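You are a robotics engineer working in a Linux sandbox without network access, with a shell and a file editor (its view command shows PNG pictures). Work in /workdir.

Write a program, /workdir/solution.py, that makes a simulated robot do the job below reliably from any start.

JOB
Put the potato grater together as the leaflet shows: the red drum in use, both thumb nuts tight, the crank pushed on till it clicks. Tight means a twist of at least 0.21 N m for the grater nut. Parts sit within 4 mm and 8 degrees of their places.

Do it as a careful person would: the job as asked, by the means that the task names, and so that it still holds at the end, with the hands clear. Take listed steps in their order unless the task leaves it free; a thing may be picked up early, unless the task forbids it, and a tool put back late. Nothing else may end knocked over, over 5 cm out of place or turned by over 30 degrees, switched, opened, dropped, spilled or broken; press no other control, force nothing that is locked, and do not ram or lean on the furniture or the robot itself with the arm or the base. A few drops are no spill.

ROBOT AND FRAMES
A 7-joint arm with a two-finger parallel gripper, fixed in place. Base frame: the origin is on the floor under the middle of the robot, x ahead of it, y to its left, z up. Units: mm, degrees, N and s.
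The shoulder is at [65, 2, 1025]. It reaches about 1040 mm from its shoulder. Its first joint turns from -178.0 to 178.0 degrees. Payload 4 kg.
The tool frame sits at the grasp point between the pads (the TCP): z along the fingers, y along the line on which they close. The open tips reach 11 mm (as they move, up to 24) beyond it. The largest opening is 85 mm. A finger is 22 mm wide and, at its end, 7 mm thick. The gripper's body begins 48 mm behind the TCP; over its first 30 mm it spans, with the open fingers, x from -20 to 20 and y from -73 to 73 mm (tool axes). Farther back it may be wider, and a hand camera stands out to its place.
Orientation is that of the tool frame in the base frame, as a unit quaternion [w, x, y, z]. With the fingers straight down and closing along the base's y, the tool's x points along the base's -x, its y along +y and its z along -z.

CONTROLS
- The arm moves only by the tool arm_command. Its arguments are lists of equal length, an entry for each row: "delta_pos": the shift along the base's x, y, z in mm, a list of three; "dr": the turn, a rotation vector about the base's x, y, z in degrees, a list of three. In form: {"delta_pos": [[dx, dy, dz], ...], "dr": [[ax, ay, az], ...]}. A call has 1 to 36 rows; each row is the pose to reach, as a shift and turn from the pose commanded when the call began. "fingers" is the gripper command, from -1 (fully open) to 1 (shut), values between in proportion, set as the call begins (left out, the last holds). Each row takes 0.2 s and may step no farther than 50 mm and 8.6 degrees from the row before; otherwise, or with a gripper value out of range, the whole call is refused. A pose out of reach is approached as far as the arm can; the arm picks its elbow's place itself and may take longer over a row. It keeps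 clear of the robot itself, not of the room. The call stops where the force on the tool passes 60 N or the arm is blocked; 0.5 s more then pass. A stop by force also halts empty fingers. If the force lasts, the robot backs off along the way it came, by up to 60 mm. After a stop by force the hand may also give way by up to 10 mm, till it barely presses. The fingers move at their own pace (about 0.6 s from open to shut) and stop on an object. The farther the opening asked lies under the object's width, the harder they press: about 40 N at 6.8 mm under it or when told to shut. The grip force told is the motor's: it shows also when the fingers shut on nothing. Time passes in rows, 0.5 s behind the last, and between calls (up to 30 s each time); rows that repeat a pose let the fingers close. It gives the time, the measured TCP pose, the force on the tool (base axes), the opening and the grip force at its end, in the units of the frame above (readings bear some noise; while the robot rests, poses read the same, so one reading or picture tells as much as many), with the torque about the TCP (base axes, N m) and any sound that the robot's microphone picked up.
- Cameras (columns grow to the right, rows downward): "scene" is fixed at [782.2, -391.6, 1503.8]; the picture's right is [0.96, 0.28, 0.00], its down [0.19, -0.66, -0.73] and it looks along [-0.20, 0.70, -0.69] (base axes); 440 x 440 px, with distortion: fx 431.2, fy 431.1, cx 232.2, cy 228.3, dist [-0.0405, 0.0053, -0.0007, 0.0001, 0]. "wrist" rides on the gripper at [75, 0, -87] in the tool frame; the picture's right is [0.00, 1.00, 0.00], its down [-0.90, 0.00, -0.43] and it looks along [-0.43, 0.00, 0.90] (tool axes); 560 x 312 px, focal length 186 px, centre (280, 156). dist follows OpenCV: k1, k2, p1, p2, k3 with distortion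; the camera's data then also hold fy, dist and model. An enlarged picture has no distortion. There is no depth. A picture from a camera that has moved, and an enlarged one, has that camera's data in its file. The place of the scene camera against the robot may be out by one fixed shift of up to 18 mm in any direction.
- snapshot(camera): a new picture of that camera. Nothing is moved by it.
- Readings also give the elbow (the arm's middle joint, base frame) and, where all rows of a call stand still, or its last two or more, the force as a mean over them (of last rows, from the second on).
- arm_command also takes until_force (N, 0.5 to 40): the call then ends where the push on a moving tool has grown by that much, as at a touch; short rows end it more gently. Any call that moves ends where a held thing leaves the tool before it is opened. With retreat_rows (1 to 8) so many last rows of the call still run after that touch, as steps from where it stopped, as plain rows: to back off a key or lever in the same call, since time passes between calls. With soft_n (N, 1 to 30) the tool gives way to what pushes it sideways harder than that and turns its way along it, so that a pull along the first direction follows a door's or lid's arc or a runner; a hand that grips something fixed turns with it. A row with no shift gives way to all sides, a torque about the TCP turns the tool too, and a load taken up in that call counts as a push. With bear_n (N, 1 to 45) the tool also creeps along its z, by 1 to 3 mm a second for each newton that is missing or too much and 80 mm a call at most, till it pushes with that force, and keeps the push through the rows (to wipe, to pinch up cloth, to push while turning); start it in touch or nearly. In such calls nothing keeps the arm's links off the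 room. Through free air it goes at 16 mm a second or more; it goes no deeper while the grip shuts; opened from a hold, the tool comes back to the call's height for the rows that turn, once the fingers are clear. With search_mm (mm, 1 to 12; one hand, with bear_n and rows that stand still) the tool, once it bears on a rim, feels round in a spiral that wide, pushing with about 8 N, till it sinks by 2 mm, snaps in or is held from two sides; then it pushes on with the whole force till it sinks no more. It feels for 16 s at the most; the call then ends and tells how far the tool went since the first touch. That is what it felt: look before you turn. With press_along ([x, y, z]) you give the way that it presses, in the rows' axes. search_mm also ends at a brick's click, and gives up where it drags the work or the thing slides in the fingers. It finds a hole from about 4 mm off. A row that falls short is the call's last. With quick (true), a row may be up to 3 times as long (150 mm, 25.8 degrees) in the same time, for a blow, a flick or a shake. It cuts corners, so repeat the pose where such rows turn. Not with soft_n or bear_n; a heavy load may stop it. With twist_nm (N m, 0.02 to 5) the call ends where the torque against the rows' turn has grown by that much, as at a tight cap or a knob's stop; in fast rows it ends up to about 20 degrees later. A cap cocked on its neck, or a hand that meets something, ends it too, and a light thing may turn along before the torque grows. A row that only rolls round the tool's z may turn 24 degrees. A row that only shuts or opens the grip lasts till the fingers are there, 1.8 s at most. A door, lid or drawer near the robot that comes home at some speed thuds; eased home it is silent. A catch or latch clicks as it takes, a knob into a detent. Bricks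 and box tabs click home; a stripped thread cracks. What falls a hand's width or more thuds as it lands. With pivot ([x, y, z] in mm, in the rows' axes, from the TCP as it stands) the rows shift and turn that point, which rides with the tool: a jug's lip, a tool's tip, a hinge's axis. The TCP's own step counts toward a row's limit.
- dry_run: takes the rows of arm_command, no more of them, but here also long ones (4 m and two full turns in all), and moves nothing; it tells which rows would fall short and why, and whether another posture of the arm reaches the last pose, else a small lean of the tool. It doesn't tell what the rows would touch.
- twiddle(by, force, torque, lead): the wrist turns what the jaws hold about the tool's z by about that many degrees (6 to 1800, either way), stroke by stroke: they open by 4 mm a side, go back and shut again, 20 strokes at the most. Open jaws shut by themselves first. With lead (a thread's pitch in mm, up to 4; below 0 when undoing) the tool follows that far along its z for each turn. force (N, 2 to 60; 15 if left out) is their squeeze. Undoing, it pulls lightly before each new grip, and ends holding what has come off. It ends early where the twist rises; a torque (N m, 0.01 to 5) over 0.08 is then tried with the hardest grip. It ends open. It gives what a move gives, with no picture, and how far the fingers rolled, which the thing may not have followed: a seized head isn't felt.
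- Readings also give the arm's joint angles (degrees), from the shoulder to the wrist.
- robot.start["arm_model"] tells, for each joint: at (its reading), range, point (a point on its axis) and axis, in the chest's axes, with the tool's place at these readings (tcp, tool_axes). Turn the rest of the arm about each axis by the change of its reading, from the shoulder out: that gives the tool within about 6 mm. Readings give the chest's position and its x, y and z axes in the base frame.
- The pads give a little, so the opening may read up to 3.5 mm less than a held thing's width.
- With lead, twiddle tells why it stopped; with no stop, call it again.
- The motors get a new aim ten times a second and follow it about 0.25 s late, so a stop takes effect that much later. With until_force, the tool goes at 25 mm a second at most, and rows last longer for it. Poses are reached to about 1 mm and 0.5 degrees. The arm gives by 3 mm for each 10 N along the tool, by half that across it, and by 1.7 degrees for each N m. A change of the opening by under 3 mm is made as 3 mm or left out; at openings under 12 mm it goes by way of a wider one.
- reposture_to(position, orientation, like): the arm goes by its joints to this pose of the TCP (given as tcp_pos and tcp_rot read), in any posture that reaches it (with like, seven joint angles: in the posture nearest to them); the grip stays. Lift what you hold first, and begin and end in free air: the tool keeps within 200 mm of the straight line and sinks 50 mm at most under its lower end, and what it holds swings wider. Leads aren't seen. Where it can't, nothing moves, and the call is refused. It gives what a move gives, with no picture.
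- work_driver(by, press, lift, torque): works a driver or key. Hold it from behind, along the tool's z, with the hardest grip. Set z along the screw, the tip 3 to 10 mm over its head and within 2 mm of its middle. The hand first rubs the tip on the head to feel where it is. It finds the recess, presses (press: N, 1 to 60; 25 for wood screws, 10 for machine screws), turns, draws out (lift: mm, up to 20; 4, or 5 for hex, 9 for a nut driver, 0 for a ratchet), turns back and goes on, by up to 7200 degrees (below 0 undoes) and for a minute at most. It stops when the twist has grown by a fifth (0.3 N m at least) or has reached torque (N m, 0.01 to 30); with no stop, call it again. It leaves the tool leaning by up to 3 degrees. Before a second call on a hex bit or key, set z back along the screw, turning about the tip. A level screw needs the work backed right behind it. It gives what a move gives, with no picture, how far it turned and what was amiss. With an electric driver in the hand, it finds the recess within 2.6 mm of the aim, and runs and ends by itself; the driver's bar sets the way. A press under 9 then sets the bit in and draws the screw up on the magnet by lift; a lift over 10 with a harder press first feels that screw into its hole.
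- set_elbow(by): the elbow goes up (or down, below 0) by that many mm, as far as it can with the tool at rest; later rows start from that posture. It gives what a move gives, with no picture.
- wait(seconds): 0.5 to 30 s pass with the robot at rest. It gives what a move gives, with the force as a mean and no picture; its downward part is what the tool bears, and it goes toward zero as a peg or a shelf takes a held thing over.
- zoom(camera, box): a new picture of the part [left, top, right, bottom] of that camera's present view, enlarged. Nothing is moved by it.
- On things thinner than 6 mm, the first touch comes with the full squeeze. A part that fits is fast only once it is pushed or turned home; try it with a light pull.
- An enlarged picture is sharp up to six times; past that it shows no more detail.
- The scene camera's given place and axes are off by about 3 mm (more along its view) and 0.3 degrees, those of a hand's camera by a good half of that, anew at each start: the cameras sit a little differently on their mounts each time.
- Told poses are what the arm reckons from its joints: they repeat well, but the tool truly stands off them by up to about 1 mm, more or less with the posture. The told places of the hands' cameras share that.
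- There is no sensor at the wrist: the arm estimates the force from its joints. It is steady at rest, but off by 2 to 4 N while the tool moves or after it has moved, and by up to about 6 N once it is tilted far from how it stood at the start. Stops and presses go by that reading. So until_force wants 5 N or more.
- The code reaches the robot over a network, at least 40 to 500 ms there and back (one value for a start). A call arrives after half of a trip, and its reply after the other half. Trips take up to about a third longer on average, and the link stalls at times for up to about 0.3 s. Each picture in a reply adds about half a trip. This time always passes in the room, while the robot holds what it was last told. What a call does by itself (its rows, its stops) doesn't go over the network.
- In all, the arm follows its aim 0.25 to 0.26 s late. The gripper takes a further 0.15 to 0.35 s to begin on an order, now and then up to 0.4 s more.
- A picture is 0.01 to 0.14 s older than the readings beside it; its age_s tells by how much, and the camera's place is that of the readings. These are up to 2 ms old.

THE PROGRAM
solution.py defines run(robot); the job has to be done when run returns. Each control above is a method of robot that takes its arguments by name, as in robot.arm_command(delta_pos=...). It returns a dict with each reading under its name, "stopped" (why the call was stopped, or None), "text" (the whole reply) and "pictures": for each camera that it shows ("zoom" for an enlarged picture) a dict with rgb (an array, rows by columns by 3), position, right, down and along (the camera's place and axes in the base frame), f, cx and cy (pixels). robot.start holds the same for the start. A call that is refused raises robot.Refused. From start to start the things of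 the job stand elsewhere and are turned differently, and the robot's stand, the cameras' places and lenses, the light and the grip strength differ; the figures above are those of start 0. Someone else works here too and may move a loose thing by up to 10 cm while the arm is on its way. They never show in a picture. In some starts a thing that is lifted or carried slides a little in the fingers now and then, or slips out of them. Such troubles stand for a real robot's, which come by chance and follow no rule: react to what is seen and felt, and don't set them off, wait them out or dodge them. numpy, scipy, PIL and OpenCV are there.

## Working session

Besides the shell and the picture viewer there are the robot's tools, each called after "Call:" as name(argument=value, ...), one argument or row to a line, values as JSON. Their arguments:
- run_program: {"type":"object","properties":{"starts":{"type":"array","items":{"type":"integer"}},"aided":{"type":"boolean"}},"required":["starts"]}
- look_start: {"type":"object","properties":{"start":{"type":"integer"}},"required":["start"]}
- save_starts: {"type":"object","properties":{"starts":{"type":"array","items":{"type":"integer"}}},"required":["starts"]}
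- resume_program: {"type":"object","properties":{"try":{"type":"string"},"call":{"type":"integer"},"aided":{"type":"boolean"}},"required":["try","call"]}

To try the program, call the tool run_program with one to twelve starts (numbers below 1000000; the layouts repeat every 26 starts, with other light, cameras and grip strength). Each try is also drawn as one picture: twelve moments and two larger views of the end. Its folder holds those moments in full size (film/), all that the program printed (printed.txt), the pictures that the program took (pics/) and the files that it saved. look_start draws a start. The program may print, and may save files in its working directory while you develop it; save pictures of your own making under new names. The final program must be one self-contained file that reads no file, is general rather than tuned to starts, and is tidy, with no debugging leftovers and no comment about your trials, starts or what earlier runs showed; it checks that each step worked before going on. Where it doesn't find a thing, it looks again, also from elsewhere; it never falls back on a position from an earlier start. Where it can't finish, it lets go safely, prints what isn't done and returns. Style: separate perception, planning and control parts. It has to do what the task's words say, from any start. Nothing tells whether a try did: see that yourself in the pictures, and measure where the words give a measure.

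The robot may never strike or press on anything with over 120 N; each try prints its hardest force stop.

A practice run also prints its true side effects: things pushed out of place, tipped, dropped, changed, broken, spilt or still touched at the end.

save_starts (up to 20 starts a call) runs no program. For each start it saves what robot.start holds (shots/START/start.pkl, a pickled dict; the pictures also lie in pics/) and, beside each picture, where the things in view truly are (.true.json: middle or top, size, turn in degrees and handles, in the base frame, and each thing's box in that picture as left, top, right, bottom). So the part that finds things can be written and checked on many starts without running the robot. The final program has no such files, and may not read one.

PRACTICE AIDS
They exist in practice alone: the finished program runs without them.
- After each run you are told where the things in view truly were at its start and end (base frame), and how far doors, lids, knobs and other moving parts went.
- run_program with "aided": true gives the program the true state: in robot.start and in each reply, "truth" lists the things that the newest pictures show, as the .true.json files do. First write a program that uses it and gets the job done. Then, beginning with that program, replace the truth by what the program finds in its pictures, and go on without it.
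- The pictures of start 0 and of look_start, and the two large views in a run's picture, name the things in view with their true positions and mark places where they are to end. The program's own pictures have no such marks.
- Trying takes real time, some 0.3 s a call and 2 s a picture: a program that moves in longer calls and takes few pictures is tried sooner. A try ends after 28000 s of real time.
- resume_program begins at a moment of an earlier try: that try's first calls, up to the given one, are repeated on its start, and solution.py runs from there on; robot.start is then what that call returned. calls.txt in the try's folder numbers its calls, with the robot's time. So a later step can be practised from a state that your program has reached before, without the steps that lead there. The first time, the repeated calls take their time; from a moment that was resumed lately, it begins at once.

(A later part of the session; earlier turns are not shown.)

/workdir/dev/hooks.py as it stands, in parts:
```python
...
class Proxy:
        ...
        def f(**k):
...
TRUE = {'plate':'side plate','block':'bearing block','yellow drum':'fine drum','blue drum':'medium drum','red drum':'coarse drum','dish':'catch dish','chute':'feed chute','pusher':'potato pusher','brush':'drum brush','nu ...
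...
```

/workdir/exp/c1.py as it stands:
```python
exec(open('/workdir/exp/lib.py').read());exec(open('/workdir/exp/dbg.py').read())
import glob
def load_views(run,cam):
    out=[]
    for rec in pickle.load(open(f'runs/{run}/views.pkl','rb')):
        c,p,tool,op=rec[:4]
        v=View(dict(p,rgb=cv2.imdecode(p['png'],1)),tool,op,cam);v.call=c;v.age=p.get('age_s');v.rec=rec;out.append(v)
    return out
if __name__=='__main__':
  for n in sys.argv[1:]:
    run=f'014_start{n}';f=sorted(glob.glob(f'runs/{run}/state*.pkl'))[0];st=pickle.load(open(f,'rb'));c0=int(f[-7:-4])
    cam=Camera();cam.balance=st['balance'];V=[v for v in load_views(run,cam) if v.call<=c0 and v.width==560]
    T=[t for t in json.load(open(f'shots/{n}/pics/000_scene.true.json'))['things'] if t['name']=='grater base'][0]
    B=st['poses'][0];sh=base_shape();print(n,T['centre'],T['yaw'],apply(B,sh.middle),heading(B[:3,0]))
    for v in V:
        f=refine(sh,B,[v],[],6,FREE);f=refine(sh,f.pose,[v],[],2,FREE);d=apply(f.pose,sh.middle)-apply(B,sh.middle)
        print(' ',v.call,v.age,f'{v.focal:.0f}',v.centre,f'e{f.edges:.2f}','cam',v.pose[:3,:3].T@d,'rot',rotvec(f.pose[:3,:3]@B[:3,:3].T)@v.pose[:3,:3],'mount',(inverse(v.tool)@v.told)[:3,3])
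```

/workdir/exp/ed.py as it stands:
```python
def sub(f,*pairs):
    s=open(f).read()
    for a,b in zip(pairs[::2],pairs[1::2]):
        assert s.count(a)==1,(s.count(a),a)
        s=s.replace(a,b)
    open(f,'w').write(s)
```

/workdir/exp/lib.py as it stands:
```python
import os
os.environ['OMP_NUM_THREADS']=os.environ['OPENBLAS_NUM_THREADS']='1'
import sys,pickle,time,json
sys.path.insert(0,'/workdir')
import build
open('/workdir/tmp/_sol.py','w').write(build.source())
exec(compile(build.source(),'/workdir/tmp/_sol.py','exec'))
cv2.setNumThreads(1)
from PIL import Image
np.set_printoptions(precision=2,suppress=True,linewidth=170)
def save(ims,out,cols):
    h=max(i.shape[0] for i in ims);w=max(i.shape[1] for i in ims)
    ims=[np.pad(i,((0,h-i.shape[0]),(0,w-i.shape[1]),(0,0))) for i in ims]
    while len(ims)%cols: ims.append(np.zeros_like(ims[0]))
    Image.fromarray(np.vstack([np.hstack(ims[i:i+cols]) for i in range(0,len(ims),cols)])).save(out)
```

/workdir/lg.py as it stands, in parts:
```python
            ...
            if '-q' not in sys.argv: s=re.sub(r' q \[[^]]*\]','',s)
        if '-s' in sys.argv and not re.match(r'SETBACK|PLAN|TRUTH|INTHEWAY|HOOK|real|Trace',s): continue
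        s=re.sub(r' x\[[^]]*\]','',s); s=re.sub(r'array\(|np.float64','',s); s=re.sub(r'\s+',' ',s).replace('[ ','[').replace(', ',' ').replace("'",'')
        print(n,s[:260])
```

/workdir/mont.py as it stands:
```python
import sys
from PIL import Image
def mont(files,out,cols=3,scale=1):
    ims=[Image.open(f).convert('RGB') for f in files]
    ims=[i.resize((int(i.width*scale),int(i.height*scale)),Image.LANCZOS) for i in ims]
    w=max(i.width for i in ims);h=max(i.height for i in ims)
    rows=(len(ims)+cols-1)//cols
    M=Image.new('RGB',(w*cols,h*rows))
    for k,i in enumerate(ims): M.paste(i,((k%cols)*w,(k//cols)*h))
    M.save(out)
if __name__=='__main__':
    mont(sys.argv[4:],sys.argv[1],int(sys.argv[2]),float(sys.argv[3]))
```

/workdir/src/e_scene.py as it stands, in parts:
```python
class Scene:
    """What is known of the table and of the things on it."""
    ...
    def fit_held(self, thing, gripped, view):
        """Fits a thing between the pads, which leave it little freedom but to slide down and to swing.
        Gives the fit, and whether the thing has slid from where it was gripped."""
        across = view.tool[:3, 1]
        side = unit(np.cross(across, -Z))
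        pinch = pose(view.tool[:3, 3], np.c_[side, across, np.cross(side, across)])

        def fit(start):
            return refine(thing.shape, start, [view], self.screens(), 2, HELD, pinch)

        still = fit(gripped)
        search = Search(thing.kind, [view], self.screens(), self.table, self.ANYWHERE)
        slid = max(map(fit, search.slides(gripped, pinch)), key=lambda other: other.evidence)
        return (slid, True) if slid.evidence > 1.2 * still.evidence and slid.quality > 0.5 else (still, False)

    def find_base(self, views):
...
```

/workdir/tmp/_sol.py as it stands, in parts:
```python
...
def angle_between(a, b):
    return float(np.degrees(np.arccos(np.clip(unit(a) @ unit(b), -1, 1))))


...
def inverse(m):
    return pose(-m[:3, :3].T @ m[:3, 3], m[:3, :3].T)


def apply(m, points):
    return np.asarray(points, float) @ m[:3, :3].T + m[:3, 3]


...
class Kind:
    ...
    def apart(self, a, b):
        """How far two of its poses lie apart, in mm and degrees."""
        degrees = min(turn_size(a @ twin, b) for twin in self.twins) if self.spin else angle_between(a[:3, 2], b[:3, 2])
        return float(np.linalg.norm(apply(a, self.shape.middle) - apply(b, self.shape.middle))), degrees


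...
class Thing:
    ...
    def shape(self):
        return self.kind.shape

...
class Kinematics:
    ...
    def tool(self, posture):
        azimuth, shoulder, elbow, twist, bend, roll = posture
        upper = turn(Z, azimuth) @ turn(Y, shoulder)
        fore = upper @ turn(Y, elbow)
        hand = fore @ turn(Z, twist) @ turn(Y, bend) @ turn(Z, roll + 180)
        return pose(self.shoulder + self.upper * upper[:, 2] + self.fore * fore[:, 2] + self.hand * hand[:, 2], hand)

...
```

```bash
cd /workdir; python3 lg.py 015_start3 545 690 -a | grep -v -E "^[0-9]+ +\. [0-9]+ (\[|\{fingers)[^a-z]*F[^a-z]*w [0-9.]+ $" | cut -c1-250 | head -70
```

```text
== runs/015_start3/log.txt
547 take crank q0.87 e0.91 c0.81 s5.0 moved [0.1 0.2 0.3] [-0.1 0.1 -0.1] [15.4 -270. 21.8] z[0.33 -0.94 0.0]
547 take crank q0.85 e0.88 c0.80 s7.7 moved [0. 0.1 0.1] [-0. 0. -0.] [15.4 -270.1 21.6] z[0.33 -0.94 -0.0]
548  . 11 {until_force: 9} [425.6 -373.2 782.8] F [-0.6 2.1 0.5] w 23.6 
551 held crank q0.84 e0.83 c0.86 s3.2 moved [-0.1 0.1 -0.2] [-0. 0. 0.1] err[0.4 -0.1 -0.2] t0
553 held crank q0.83 e0.80 c0.87 s3.3 moved [-0. -0.3 -0.2] [0. -0. -0.1] err[0.4 0.3 -0.8] t-0
554 sight base q0.70 e0.83 c0.46 s2.6 moved [0.6 -0.2 -0.3] [0. 0. 0.1] [0.6 0.1 -0.3] z[0.0 -0.0 1.0]
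556 held crank q0.81 e0.80 c0.84 s3.2 moved [-0.2 -0.1 -0.5] [-0. -0. -0.] err[0.5 -0.5 -0.4] t-0
557 sight base q0.71 e0.86 c0.43 s2.4 moved [0.4 -0.2 -0.3] [0. 0. 0.1] [0.5 -0. -0.3] z[0.0 -0.0 1.0]
559  . 11 {until_force: 7} [615.1 -122.1 846.6] F [-0.1 1.4 0.9] w 5.6 
559 INSERT crank short -3.4
562  . 2 [611.3 -120.2 847.8] F [2.8 -0.6 -0.6] w 5.6 heard: snap
572 search crank 2 q0.52 e0.43 c0.68 s3.9 ([601.9 -132.6 853.7]) 73 [131.6 17.1 79.9] z[-0.96 0.02 0.29])
572 search crank 2 q0.59 e0.61 c0.56 s7.7 ([627.4 -133.1 772.1]) 105 [109.5 55.6 36.6] z[0.96 -0.12 -0.25])
578 search crank 2 q0.48 e0.47 c0.49 s7.4 ([627.4 -133.3 777.5]) 106 [107.9 52.7 46.5] z[0.96 -0.02 -0.28])
578 search crank 2 q0.66 e0.67 c0.65 s4.6 ([597.2 -168.6 760.3]) 111 [85.2 -30.6 16.1] z[0.9 -0.24 -0.36])
609 seek_all base q0.77 e0.78 c0.74 s10.8 moved [1.1 -0. 0.4] [-0. -0. 0.4] [1. 0.4 0.4] z[-0.0 0.0 1.0]
615 search crank 2 q0.57 e0.45 c0.80 s2.8 ([534.9 -117.4 774.5]) 73 [71.7 -22.4 21.9] z[-0.95 -0.04 0.3])
615 square crank 19.0 err[-80.1 39.6 -24.5] t-17
615 PLAN crank None
615 SETBACK there is no way to take the crank
623 search crank 2 q0.54 e0.42 c0.77 s3.2 ([525.5 -120.4 779.8]) 79 [69. -23.8 29.1] z[-0.96 -0.2 0.18])
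623 search crank 2 q0.82 e0.88 c0.71 s3.5 ([624.3 -134.4 766.9]) 92 [102.5 47.7 19. ] z[1.0 0.03 -0.03])
629 search crank 2 q0.51 e0.52 c0.48 s7.5 ([624.7 -133.7 767.2]) 97 [102.3 48.6 21.1] z[0.99 0.02 -0.11])
629 search crank 2 q0.62 e0.66 c0.55 s6.3 ([604.5 -179.2 769.9]) 93 [103.9 -50.6 26. ] z[1.0 0.0 -0.05])
660 seek_all base q0.78 e0.79 c0.76 s10.8 moved [1. -0.2 0.6] [-0. 0. 0.4] [1. 0.2 0.6] z[0.0 0.0 1.0]
660 search crank 6 q0.57 e0.54 c0.63 s4.2 ([546.6 -145.2 778.6]) 174 [60.8 -45.9 64.9] z[-0.05 0.09 -0.99])
666 search crank 2 q0.50 e0.47 c0.61 s1.9 ([546.9 -132.4 786.8]) 87 [98.3 -18.4 45.8] z[-0.91 -0.4 0.06])
666 search crank 2 q0.62 e0.60 c0.66 s5.0 ([646.4 -142.2 768.7]) 94 [186.6 49.8 25.2] z[-1.0 0.06 -0.07])
673 search crank 2 q0.58 e0.54 c0.65 s6.2 ([624.5 -132.5 767.8]) 97 [102.4 51. 24.3] z[0.99 -0.0 -0.12])
673 square crank 16.1 err[9.5 24.5 -31.2] t7
673 PLAN crank (crank 5.4 open 40 w 22 tcp [52.  -17.3 39. ]) lean 16 0)
676 take crank q0.60 e0.58 c0.64 s4.7 moved [0.2 -0.1 0.1] [0.1 0.1 -0.7] [103. 51.3 24.4] z[0.99 -0.02 -0.13]
676 take crank q0.58 e0.54 c0.65 s6.8 moved [0.6 -0.1 0.9] [0.4 -1.9 -0.4] [103.3 51.4 24.9] z[1.0 -0.01 -0.1]
677  . 11 {until_force: 9} [628.2 -156.9 789.9] F [0.0 2.4 0.5] w 39.6 
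680 held crank SLID q0.55 e0.48 c0.69 s2.4 moved [4.2 -0. -2.7] [0. 14.1 -0. ] err[10.1 -33.8 18.9] t1
680 PLAN crank (crank 1.5 open 22.0 w 22.0 tcp [52.  -12.7 38.1]) lean False 14)
681  . 16 [612.4 -149.8 871.6] F [1.3 2.4 -14.3] w 23.2 stops so far: 1|stopped in row 7: the arm was blocked; the commanded pose is now the measured one
681 SETBACK stopped in row 7: the arm was blocked; the commanded pose is now the measured one
682  . 2 [612.8 -149.6 871.2] F [3.3 2.6 -14.2] w 23.2 stops so far: 1
683  . 4 [609.5 -146.4 882.1] F [0.4 6.7 -18.6] w 23.2 stops so far: 1
684  . 15 [604.8 -143.6 907.8] F [0.9 4.0 -15.2] w 24.0 stops so far: 2|stopped in row 6: the arm was blocked; the commanded pose is now the measured one
684 SETBACK stopped in row 6: the arm was blocked; the commanded pose is now the measured one
685  . 2 [604.8 -143.7 908.1] F [2.2 4.3 -13.7] w 24.0 stops so far: 2
686  . 4 [601.4 -141.7 916.5] F [1.8 6.7 -16.9] w 24.0 stops so far: 2
687  . 14 [595.2 -141.0 928.1] F [0.0 7.2 -16.6] w 24.4 out of reach approached as far as the arm can: row 1 (row 1: joint 6 at its end (1 is at the shoulder); short by 4.0 mm and 1.0 degrees)|stops so far: 2
688  . 8 [627.6 -221.5 862.0] F [-0.4 0.7 1.4] w 0.0 stops so far: 2|stopped in row 8: the held thing left the tool; the commanded pose is now the measured one
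688 SETBACK the crank slipped out
689  . 2 [627.6 -221.5 862.1] F [-1.1 1.0 0.4] w 0.0 stops so far: 2
690  . 4 [627.5 -221.1 887.7] F [-0.6 4.0 0.6] w 0.0 stops so far: 2
```

```bash
cd /workdir; cat >> lg.py <<'E'
E
sed -i "s|        if '-s' in sys.argv|        if '-b' in sys.argv and re.match(r'take\|review\|search',s) and not re.search(r'q0\\\\.[0-6]\|None',s): continue\n        if '-s' in sys.argv|" lg.py; sed -i 's/print(n,s\[:260\])/print(n,s[:170] if s[1]!="." else s[:260])/' lg.py; python3 lg.py 015_start1 112 263 -b | cut -c1-150; python3 lg.py 015_start1 303 313 -a -b| cut -c1-150;  python3 lg.py 015_start3 262 270 -b
```

```text
== runs/015_start1/log.txt
118 square dish 0.0 err[-0.5 -0.5 -0.4] t0
118 PLAN dish (dish 1.2 open 29.7 w 11.7 tcp [28.4 -43.4 39.5]) lean 0 0)
126 held dish SLID q0.66 e0.56 c0.86 s7.0 moved [-2.1 -0.1 -2.1] [-0. 0.6 0.1] err[-1.3 -1.5 -1.9] t0
129 held dish SLID q0.73 e0.63 c0.91 s7.1 moved [-0.4 0.1 1.9] [-0. 0.1 0. ] err[-2.3 -1.3 -0.3] t0
130 sight base q0.66 e0.79 c0.42 s4.6 moved [0.8 0.1 -0.1] [0. -0. -0.] [-0.1 -0.8 -0.1] z[-0.0 0.0 1.0]
132 held dish q0.73 e0.63 c0.91 s7.0 moved [0.1 0.1 0.1] [0. 0.1 -0. ] err[-1.3 -1.3 -0.2] t0
133 sight base q0.65 e0.78 c0.40 s4.6 moved [0.9 0.1 -0. ] [0. -0. -0.] [-0.2 -0.9 -0. ] z[-0.0 0.0 1.0]
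135 held dish SLID q0.69 e0.56 c0.95 s5.1 moved [-2.4 -0.1 -0.4] [0. -0. -0.] err[-2.6 -0.7 -0.9] t-1
136 sight base q0.61 e0.77 c0.31 s3.4 moved [0.6 -0.2 0.1] [0. -0. -0.] [-0.3 -0.5 0.1] z[0.0 0.0 1.0]
138  . 14 {until_force: 7} [409.4 -91.7 813.5] F [-0.8 -0.9 -1.8] w 14.8 stopped in row 6: touch
139  . 3 {bear_n: 10 search_mm: 3 press_along: [-0.0 0.0 -1.0]} [409.7 -88.7 800.6] F [-1.7 0.6 0.8] w 14.8 the tool went since the first touch: [-0.2
139 INSERT dish short 7.4
150 square dish 18.1 err[-1. -0.2 -0.4] t0
150 MISFIT dish [9.3 3.4 19.2]
150 PLAN dish (spot 0.7 open 29.7 w 11.7 tcp [31.6 -40.2 38.9]) lean 13 15)
157 SETBACK the fingers did not close on the dish
167 square dish 17.2 err[-0.2 0.6 -0.5] t0
167 MISFIT dish [9.2 4.4 17.7]
167 PLAN dish (spot 0.8 open 29.7 w 11.7 tcp [31.6 -40.2 38.9]) lean 13 15)
174 SETBACK the fingers did not close on the dish
184 square dish 17.2 err[-0.7 0.1 0. ] t0
184 MISFIT dish [8.8 5. 17.6]
184 PLAN dish (spot 0.9 open 29.7 w 11.7 tcp [31.6 -40.2 38.9]) lean 12 15)
191 SETBACK the fingers did not close on the dish
200 square dish 0.0 err[-0.5 0.2 -0.4] t0
200 MISFIT dish [-0.6 5.8 2.7]
200 PLAN dish (dish 3.0 open 29.7 w 11.7 tcp [28.4 43.4 39.5]) lean 0 0)
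207 held dish SLID q0.75 e0.68 c0.90 s6.2 moved [1.2 0. -5.8] [0. -0.5 -0.2] err[1.3 1.4 -7.8] t-0
207 PLAN dish (dish 2.7 open 14.8 w 14.8 tcp [29.6 42.2 33.8]) lean False 1)
209 held dish q0.80 e0.75 c0.89 s7.1 moved [-0.2 0. -0.1] [0. -0.1 -0.1] err[1.3 1.2 -7.1] t-2
210 sight base q0.75 e0.77 c0.72 s5.1 moved [0.3 -0.1 0.3] [0. -0. 0.] [-0.1 -0.3 0.3] z[-0.0 0.0 1.0]
212 held dish q0.79 e0.72 c0.90 s7.1 moved [-0.1 -0. -0.1] [0. -0. -0.1] err[1.4 1.7 -7.4] t-1
213 sight base q0.77 e0.79 c0.73 s5.2 moved [0.1 -0. 0.1] [0. -0. 0.] [-0.1 -0.1 0.1] z[-0.0 0.0 1.0]
215 held dish q0.82 e0.74 c0.95 s5.2 moved [-0.2 0.1 0.1] [-0. -0. -0.2] err[0.7 1.5 -7.2] t-1
216 sight base q0.83 e0.85 c0.79 s3.2 moved [0.1 -0.3 0.1] [0. 0. 0.1] [-0.2 0. 0.1] z[-0.0 -0.0 1.0]
218  . 14 {until_force: 7} [421.2 -144.6 794.2] F [-2.3 -0.7 0.5] w 14.8 stopped in row 13: touch
219  . 3 {bear_n: 10 search_mm: 3 press_along: [-0.0 0.0 -1.0]} [421.4 -147.2 794.1] F [0.0 2.7 6.4] w 14.8 the tool went since the first touch: [0.2 
219 INSERT dish short 5.8
228 square dish 2.1 err[-1.1 -0.1 1.5] t2
228 MISFIT dish [1.3 3. 2.2]
228 PLAN dish (dish 3.5 open 29.7 w 11.7 tcp [28.4 -43.4 39.5]) lean 2 0)
235 held dish SLID q0.67 e0.54 c0.91 s5.9 moved [-6.3 0. 7. ] [0. -1.9 -0. ] err[-4.4 -1.4 5. ] t1
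235 PLAN dish (dish 0.4 open 14.8 w 14.8 tcp [24.8 -47.1 47. ]) lean False 2)
237 held dish SLID q0.60 e0.43 c0.91 s7.0 moved [0.1 0.1 -0.5] [-0. 0.7 -0. ] err[-3.9 -1.5 4.5] t-0
238 sight base q0.63 e0.76 c0.38 s4.4 moved [0.6 0.1 -0.1] [0. -0. 0.1] [-0.1 -0.6 -0.1] z[-0.0 0.0 1.0]
240 held dish SLID q0.62 e0.47 c0.90 s7.1 moved [3.1 -0. -6.3] [-0. -0. 0.] err[-0.8 -1.6 -2. ] t-1
241 sight base q0.68 e0.82 c0.41 s4.3 moved [0.6 -0.1 -0. ] [0. -0. 0.] [-0.3 -0.6 -0. ] z[-0.0 0.0 1.0]
241 SETBACK the dish has slid in the fingers
243 PLAN dish (dish 0.4 open 14.8 w 14.8 tcp [26.7 -45.2 40. ]) lean False 1)
245 held dish q0.63 e0.48 c0.90 s7.1 moved [0. 0. 0.1] [0. 0. -0.] err[-1.5 -1.2 -1.4] t-1
246 sight base q0.66 e0.81 c0.38 s4.5 moved [1. -0. -0.2] [0. 0. 0.] [-0.3 -0.9 -0.2] z[-0.0 -0.0 1.0]
248 held dish q0.63 e0.49 c0.89 s7.1 moved [0. -0. 0.1] [0. 0. 0.] err[-1.3 -1.5 -1.9] t-1
249 sight base q0.67 e0.81 c0.41 s4.4 moved [0.7 -0.2 -0.1] [0. 0. 0.] [-0.4 -0.6 -0.1] z[-0.0 -0.0 1.0]
251 held dish q0.70 e0.57 c0.96 s5.6 moved [0. -0. 0.1] [0. 0. -0.] err[-1.9 -1.1 -1.2] t-1
252 sight base q0.64 e0.83 c0.29 s3.1 moved [0.9 0. 0.1] [-0. 0. 0.] [-0.3 -0.8 0.1] z[0.0 -0.0 1.0]
253  . 14 {until_force: 7} [407.1 -90.8 796.9] F [-0.7 1.7 0.6] w 14.8 stopped in row 13: touch
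253 INSERT dish short 2.4
262 square dish 0.0 err[-0.4 0.8 -0.3] t0
262 MISFIT dish [-0.5 1.7 3.7]
263 TRUTH 3 worst 2.6 baseoff [-0.5 -0.2 0.4] dish[-2.6 0. 0.1]t0
263 STEP red drum
== runs/015_start1/log.txt
303 square block 0.0 err[-0.2 1. 0.9] t0
303 review crank q0.61 e0.53 c0.76 s7.6
303 review block q0.35 e0.39 c0.26 s8.0
303 PLAN block (block 2.9 open 42 w 24 tcp [4.  0.  38.7]) lean 0 0)
304  . 1 {fingers: 0.01} [466.2 -487.3 877.1] F [-1.4 1.4 -1.5] w 42.0 
305  . 14 [456.8 -488.2 834.1] F [-1.8 1.9 0.9] w 42.0 
308  . 12 {until_force: 9} [456.5 -488.6 788.1] F [-2.3 1.2 1.6] w 42.0 
309  . 1 {fingers: 1.0} [456.7 -488.7 788.6] F [-2.5 1.1 1.5] w 0.0 
310  . 1 {fingers: 0.01} [456.7 -488.7 788.6] F [-2.5 1.2 1.5] w 42.4 
311  . 6 [457.4 -488.6 833.1] F [-0.9 0.4 -1.8] w 42.4 
311 SETBACK the fingers did not close on the block
312  . 2 [457.3 -488.5 832.8] F [-0.9 0.4 -1.7] w 42.4 
313  . 4 [457.4 -488.8 858.6] F [-1.7 0.2 -0.9] w 42.4 
== runs/015_start3/log.txt
262 sight base q0.70 e0.82 c0.80 s1.5 moved [0.5 -0.3 -0.1] [0. -0. 0.] [0.6 -0.1 -0.1] z[0.0 -0.0 1.0]
264 held red drum q0.79 e0.77 c0.83 s5.2 moved [0. -0.4 -0. ] [0.1 -0. -0.1] err[-1.7 -0.5 -0.2] t0
265 sight base q0.73 e0.84 c0.84 s1.5 moved [0.5 -0.2 -0.1] [0. 0. 0.] [0.6 0. -0.1] z[0.0 -0.0 1.0]
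267 held red drum q0.78 e0.80 c0.74 s4.7 moved [-0. -0.2 -0.2] [0. 0. -0.] err[-0.4 -0.5 0.2] t0
268 sight base q0.45 e0.85 c0.79 s0.6 moved [0.5 -0.2 -0.1] [0. -0. -0.] [0.5 -0. -0.1] z[0.0 -0.0 1.0]
268 SETBACK the base is not where it was
```

```bash
cd /workdir; python3 lg.py 015_start1 305 335 | cut -c1-160; R=runs/015_start1; python3 mont.py tmp/m.png 3 1 $R/o126_held_dish.jpg $R/o135_held_dish.jpg $R/o207_held_dish.jpg $R/o235_held_dish.jpg $R/o251_held_dish.jpg $R/o136_sight_base.jpg $R/o30[67]_take_block.jpg $R/o15[1-6]_take_dish.jpg runs/015_start3/o268_sight_base.jpg
```

```text
== runs/015_start1/log.txt
307 take block q0.86 e0.85 c0.89 s8.8 moved [0.3 -0.4 -0.8] [-0.7 0.5 0.2] [-324.7 29.6 9.3] z[0.01 -0.01 1.0]
307 take block q0.87 e0.88 c0.87 s10.8 moved [0. -0.3 -0.3] [-0. 0. 0.2] [-324.3 29.6 9.7] z[0.0 0.0 1.0]
311 SETBACK the fingers did not close on the block
320 search block 2 q0.14 e0.20 c0.01 s17.1 ([461.5 -468.7 759.6]) 139 [-302.5 17.6 28.7] z[-0.56 0.34 -0.76])
320 review crank q0.61 e0.56 c0.70 s6.9
320 search block 2 q0.74 e0.75 c0.74 s10.6 ([368.9 -480.7 763.9]) 2 [-291.6 113.9 11. ] z[0.0 -0.04 1.0])
326 search block 2 q0.89 e0.90 c0.86 s9.1 ([368.7 -480.1 762.4]) 0 [-290.9 113.4 9.5] z[0.0 0.01 1.0])
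326 square block 0.0 err[-0.3 0.9 0.4] t0
326 PLAN block (block 2.9 open 42 w 24 tcp [4.  0.  38.7]) lean 0 0)
330 take block q0.95 e0.96 c0.92 s8.7 moved [0.3 -0.3 -0.1] [0.3 0. 0. ] [-291.3 113.3 9.4] z[-0.0 0.0 1.0]
330 take block q0.90 e0.91 c0.87 s10.9 moved [0.1 -0.1 -0. ] [0. -0. 0.] [-291.1 113.4 9.5] z[0.0 0.0 1.0]
334 held block q0.94 e0.96 c0.91 s5.9 moved [-0. -0. 0.] [0. -0.1 -0. ] err[-1. -0.1 -0. ] t0
```

View /workdir/tmp/m.png

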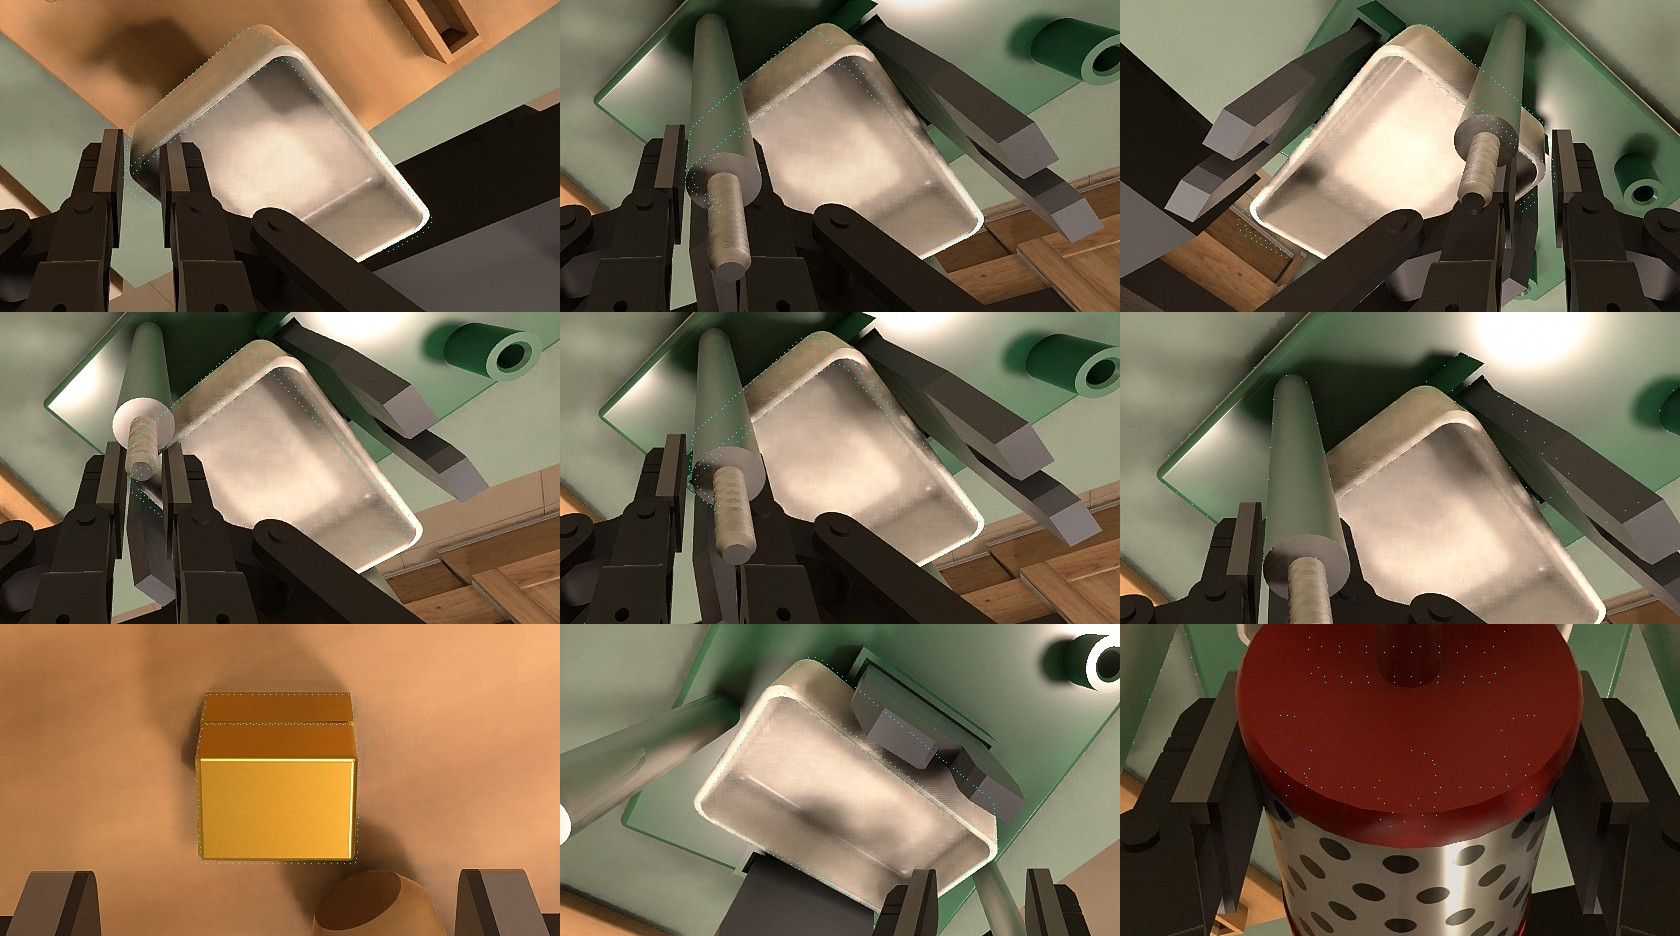

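```bash
cd /workdir; python3 lg.py 015_start1 594 630 -b | cut -c1-150 | head -24; grep -h -E "\] held" runs/015_start*/log.txt | grep -v dish | sed -E 's/\[([0-9]+) [0-9]+s\] held/\1/; s/ +/ /g; s/\[ /[/g' | awk '{print}' | cut -c1-120 | awk 'NR%3==0 || /SLID/' | head -60
```

```text
== runs/015_start1/log.txt
594 square crank 0.0 err[-0.3 0.2 0.8] t0
594 PLAN crank (crank 8.6 open 40 w 22 tcp [52.  17.3 39. ]) lean 0 0)
602 held crank q0.83 e0.81 c0.85 s5.5 moved [0.1 -0.3 0.6] [0. 0. 0.] err[0.6 -0.7 -0.8] t0
604 held crank SLID q0.81 e0.82 c0.79 s5.5 moved [0.2 -0.2 0.7] [0.1 0.1 -0.1] err[-0.4 0.6 -0.4] t1
605 sight base q0.75 e0.79 c0.68 s2.4 moved [0.6 0.1 0. ] [0. -0. -0.3] [-0.1 -0.6 0. ] z[-0.0 0.0 1.0]
607 held crank q0.82 e0.85 c0.77 s5.5 moved [-0.2 -0.2 -0.2] [0.1 -0.2 -0.2] err[-0.5 0.4 -0.7] t-0
608 sight base q0.73 e0.78 c0.63 s2.3 moved [0.8 0.3 0. ] [0. -0. -0.2] [-0. -0.8 0. ] z[-0.0 0.0 1.0]
609 INSERT crank short -3.3
612  . 3 [293.5 -55.1 844.2] F [-1.6 4.8 0.4] w 22.0 heard: snap
622 search crank 2 q0.54 e0.38 c0.82 s5.0 ([363.  -35.8 813.7]) 94 [109.6 9.3 80.2] z[-0.09 -0.99 -0.06])
622 search crank 2 q0.60 e0.64 c0.53 s6.7 ([367.9 -34.7 768.2]) 78 [103.3 -52.1 21.8] z[0.98 -0.01 0.21])
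628 search crank 2 q0.50 e0.46 c0.58 s7.2 ([367.8 -31.  777.6]) 97 [109.8 -56.3 43.4] z[0.99 0.1 -0.13])
628 search crank 2 q0.65 e0.70 c0.56 s6.0 ([322.9 -53.2 764.1]) 96 [96.5 42.9 16.4] z[0.99 0.1 -0.1])
59 plate SLID q0.83 e0.77 c0.94 s4.1 moved [0.2 -0.3 -0.2] [-0.1 -0.8 0. ] err[-0. -1.2 -0.6] t1
65 plate q0.86 e0.84 c0.90 s4.1 moved [-0.1 0.2 -0.3] [-0. -0.2 -0. ] err[-0.4 -0. -1.7] t-1
92 plate SLID q0.78 e0.69 c0.94 s4.2 moved [0.1 -0.2 -0.4] [-0. -1.3 0. ] err[1.2 -0.8 -2. ] t1
98 plate q0.85 e0.84 c0.89 s4.1 moved [-0. 0. -0.] [0.1 0. 0. ] err[0.3 -0. -1.9] t-1
277 red drum SLID q0.58 e0.44 c0.83 s4.4 moved [-0.5 -0.1 2.6] [0. -0. -0.] err[-0.5 0.2 1.3] t0
279 red drum SLID q0.71 e0.65 c0.82 s4.0 moved [-0.7 -0.1 -3.1] [-0. -1.1 -0.1] err[-0.1 -0.8 -1.6] t-1
282 red drum q0.73 e0.64 c0.90 s4.1 moved [0.1 -0.1 0.3] [0. 0. -0.1] err[-0.8 -0.6 -1.7] t-1
336 block q0.78 e0.94 c0.48 s5.9 moved [-0.1 -0.1 -0.3] [0. -0.2 -0. ] err[-0.1 0.2 0.2] t-1
368 block q0.84 e0.88 c0.77 s7.2 moved [-0.3 -0.4 -0.2] [0.2 -0.4 -0.1] err[-0.1 -0.2 -0.6] t0
376 block q0.70 e0.84 c0.45 s7.2 moved [-0.1 -0.5 -0. ] [0.2 -0.2 -0.1] err[-0.5 0.3 0.3] t0
405 chute SLID q0.78 e0.72 c0.87 s11.8 moved [0.6 -0. -1.1] [-0. -0. -0.1] err[0.3 -0.1 -0.8] t0
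408 chute q0.78 e0.74 c0.86 s11.7 moved [-0. -0.1 -0.2] [0. -0.1 -0.1] err[-0.2 -0.4 -0.9] t0
437 nut SLID q0.69 e0.70 c0.65 s7.7 moved [0.2 -0.2 1. ] [0.1 1.7 -0. ] err[-0.6 0.1 0.8] t0
439 nut q0.71 e0.75 c0.65 s7.6 moved [0.1 -0.2 0.2] [0.1 0.1 -0. ] err[-0.7 0.5 1. ] t-2
463 nut q0.74 e0.80 c0.64 s7.3 moved [-0.1 -0.2 -0.9] [0. -0.1 0. ] err[0.3 0. -0.9] t0
502 nut q0.75 e0.76 c0.72 s7.8 moved [-0.2 -0.5 0.1] [0.1 -0.1 -0. ] err[-0.2 -0.6 0.4] t-1
543 nut SLID q0.77 e0.79 c0.72 s7.4 moved [-0.2 -0.1 0.4] [0. 2.6 0. ] err[0.7 -0.1 -0.4] t3
545 nut q0.76 e0.79 c0.71 s7.4 moved [-0.2 -0.2 -0.8] [0. -0.3 0. ] err[0.3 0.2 -1.6] t-3
604 crank SLID q0.81 e0.82 c0.79 s5.5 moved [0.2 -0.2 0.7] [0.1 0.1 -0.1] err[-0.4 0.6 -0.4] t1
703 crank SLID q0.59 e0.51 c0.74 s2.7 moved [-9.2 -0.1 18. ] [0.1 -32.5 -0. ] err[-5.3 -27.4 41.3] t41
997 crank q0.32 e0.23 c0.49 s5.6 moved [0.1 -0. 0.2] [-0. 0. 0.] err[31. -37.2 5.3] t10
58 plate SLID q0.83 e0.77 c0.92 s4.2 moved [-0.3 -0. -0.8] [-0.1 -1.2 0. ] err[1. 0.2 -2.1] t1
60 plate SLID q0.81 e0.84 c0.76 s4.0 moved [-1.2 -0. -0.2] [-0.1 0.1 0. ] err[0.2 -0.6 -1.9] t-1
63 plate q0.81 e0.83 c0.77 s4.1 moved [0. -0. 0.5] [0. 0.1 0. ] err[0.3 -0.2 -1.5] t-1
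90 plate SLID q0.87 e0.84 c0.92 s4.4 moved [-0.5 -0.1 1.5] [0. -0.8 0. ] err[-0.5 0.5 -0.8] t1
95 plate q0.87 e0.84 c0.92 s4.3 moved [-0. 0.1 -0.5] [0. -0.1 0. ] err[-0.1 -0.7 -0.7] t-1
259 red drum SLID q0.80 e0.82 c0.77 s5.2 moved [0.9 0.1 0.2] [0. -0.4 0.2] err[-1. 0. 0.2] t0
264 red drum q0.79 e0.77 c0.83 s5.2 moved [0. -0.4 -0. ] [0.1 -0. -0.1] err[-1.7 -0.5 -0.2] t0
275 red drum q0.80 e0.78 c0.82 s5.1 moved [-0.1 -0.3 -0.3] [0. -0. -0.1] err[-1.1 -0.7 0.1] t0
308 block q0.79 e0.89 c0.61 s7.2 moved [-0.1 -0.2 0.1] [0.1 -0.2 -0. ] err[0.2 -0.8 -1.3] t0
340 block q0.92 e0.92 c0.91 s5.9 moved [-0.1 -0. -0.4] [-0. -0.1 0. ] err[-0.3 0.2 -0.1] t0
348 block q0.91 e0.93 c0.88 s5.8 moved [-0.2 0. -1. ] [-0. -0.2 0. ] err[-0.4 -0.3 -0.7] t0
376 chute SLID q0.78 e0.76 c0.82 s10.7 moved [0.1 -0.3 4.1] [0.1 -0.3 -0. ] err[0.5 0.3 -0.8] t0
379 chute q0.82 e0.81 c0.84 s10.7 moved [-0. 0. 0.3] [-0. -0. 0.] err[0.4 -0.4 -1. ] t0
409 nut SLID q0.74 e0.77 c0.67 s7.8 moved [-0.7 0.3 2.6] [-0.1 2.7 0. ] err[-1.3 -0. 2.6] t2
411 nut q0.74 e0.78 c0.65 s7.8 moved [-0.1 -0.1 -0. ] [0. -0.1 -0. ] err[-1.4 0.3 2.2] t-3
434 nut q0.77 e0.82 c0.68 s7.3 moved [-0.1 0.2 -0.6] [-0. -0.1 0. ] err[-0.9 -0.2 -0.9] t-1
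472 nut q0.70 e0.75 c0.59 s8.1 moved [-0. -0.1 -0.1] [0. -0. -0.] err[-0.5 0. -0.9] t0
497 nut SLID q0.79 e0.86 c0.67 s7.1 moved [-0.6 -0.3 1.8] [0.1 0.7 0. ] err[-0.5 0.2 0.5] t1
553 crank q0.83 e0.80 c0.87 s3.3 moved [-0. -0.3 -0.2] [0. -0. -0.1] err[0.4 0.3 -0.8] t-0
680 crank SLID q0.55 e0.48 c0.69 s2.4 moved [4.2 -0. -2.7] [0. 14.1 -0. ] err[10.1 -33.8 18.9] t1
```

```bash
cd /workdir; cat > /tmp/e3.py <<'E'
import sys; sys.path.insert(0,'exp')
from ed import sub
sub('src/e_scene.py',
'''        return (slid, True) if slid.evidence > 1.2 * still.evidence and slid.quality > 0.5 else (still, False)
''','''        mm, degrees = thing.kind.apart(slid.pose, still.pose)
        moved = (mm > 1.5 or degrees > 3.5) and slid.evidence > 1.3 * still.evidence and slid.quality > 0.55
        return (slid, True) if moved else (still, False)
''')
E
python3 /tmp/e3.py; cat > exp/h1.py <<'E'
exec(open('/workdir/exp/c1.py').read().split("if __name__")[0])
def scene_of(run):
    st=pickle.load(open(sorted(glob.glob(f'runs/{run}/state*.pkl'))[0],'rb'));S=Scene();S.camera.balance,S.camera.error,S.table,S.rim=st['balance'],st['error'],st['table'],st['rim'];return S
def herr(th,P,v):
    c=apply(P,th.shape.middle);L=[t for t in v.rec[4] if t['name']==TRUE[th.name]]
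    if not L: return None
    t=min(L,key=lambda t:np.linalg.norm(c-t['centre']));return np.r_[v.tool[:3,:3].T@(c-t['centre']),angle_between(P[:3,2],Z)-t['tilt']]
if __name__=='__main__':
  R={}
  for run in sys.argv[1:]:
    S=scene_of(run);V={v.call:v for v in load_views(run,S.camera)};last=(-99,None)
    for c,k,g,poses in pickle.load(open(f'runs/{run}/helds.pkl','rb')):
        th=S.things[k];v=V[c]
        for t,p in zip(S.things,poses): t.pose=p
        if c-last[0]>9 or k!=last[1]: first=inverse(v.tool)@g;cur={}
        last=(c,k)
        if th.name=='dish' or (th.name=='crank' and c>670): continue
        e=herr(th,v.tool@first,v)
        if e is None: continue
        R.setdefault((th.name,'nominal'),[]).append(np.r_[e,0])
        for name,H in (('a',(0.25,0.5,1,0.5,0.7,0.5)),('b',(0.5,0.5,2,0.5,1.5,0.5))):
            HELD=H;f,s=S.fit_held(th,v.tool@cur.get(name,first),v)
            if s: cur[name]=inverse(v.tool)@f.pose
            R.setdefault((th.name,name),[]).append(np.r_[herr(th,f.pose,v),s])
  for k,e in R.items(): e=np.array(e);print(k,len(e),'rms',np.sqrt((e[:,:4]**2).mean(0)).round(1),'max',np.abs(e[:,:4]).max(0).round(1),int(e[:,4].sum()))
E
python3 exp/h1.py 015_start1 015_start3
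```

```text
('plate', 'nominal') 12 rms [0.9 0.6 1.3 0.3] max [1.7 1.4 2.3 0.5] 0
('plate', 'a') 12 rms [0.6 0.7 1.2 0.3] max [1.2 1.4 2.1 0.6] 1
('plate', 'b') 12 rms [0.8 0.7 1.1 0.6] max [1.6 1.4 2.  0.8] 1
('red drum', 'nominal') 11 rms [1.6 0.5 0.9 0.3] max [2.6 1.  1.5 0.4] 0
('red drum', 'a') 11 rms [1.6 0.6 1.  0.6] max [2.6 1.1 2.  1.3] 2
('red drum', 'b') 11 rms [1.5 0.6 0.5 0.4] max [2.5 1.1 1.2 0.7] 1
('block', 'nominal') 16 rms [0.4 0.5 0.7 0.4] max [0.9 0.8 1.4 0.8] 0
('block', 'a') 16 rms [0.5 0.5 0.6 0.4] max [1.  1.  1.3 0.9] 0
('block', 'b') 16 rms [0.5 0.5 0.5 0.4] max [1.  1.  1.  0.7] 0
('chute', 'nominal') 6 rms [0.4 0.4 3.  0.2] max [0.8 0.6 5.4 0.3] 0
('chute', 'a') 6 rms [0.4 0.5 0.8 0.3] max [0.7 0.8 1.3 0.5] 1
('chute', 'b') 6 rms [0.3 0.5 0.8 0.3] max [0.4 0.9 1.2 0.5] 1
('nut', 'nominal') 25 rms [0.6 0.4 0.9 0.6] max [1.2 0.9 2.1 1.5] 0
('nut', 'a') 25 rms [0.7 0.5 1.2 0.9] max [1.4 1.1 2.6 2.8] 1
('nut', 'b') 25 rms [0.6 0.5 1.  0.6] max [1.1 1.3 2.1 1.4] 0
('crank', 'nominal') 7 rms [0.5 0.6 0.9 0.3] max [0.7 0.9 1.4 0.6] 0
('crank', 'a') 7 rms [0.5 0.5 0.7 0.3] max [0.6 0.7 1.  0.7] 0
('crank', 'b') 7 rms [0.5 0.5 0.7 0.3] max [0.6 0.8 1.1 0.7] 0
```

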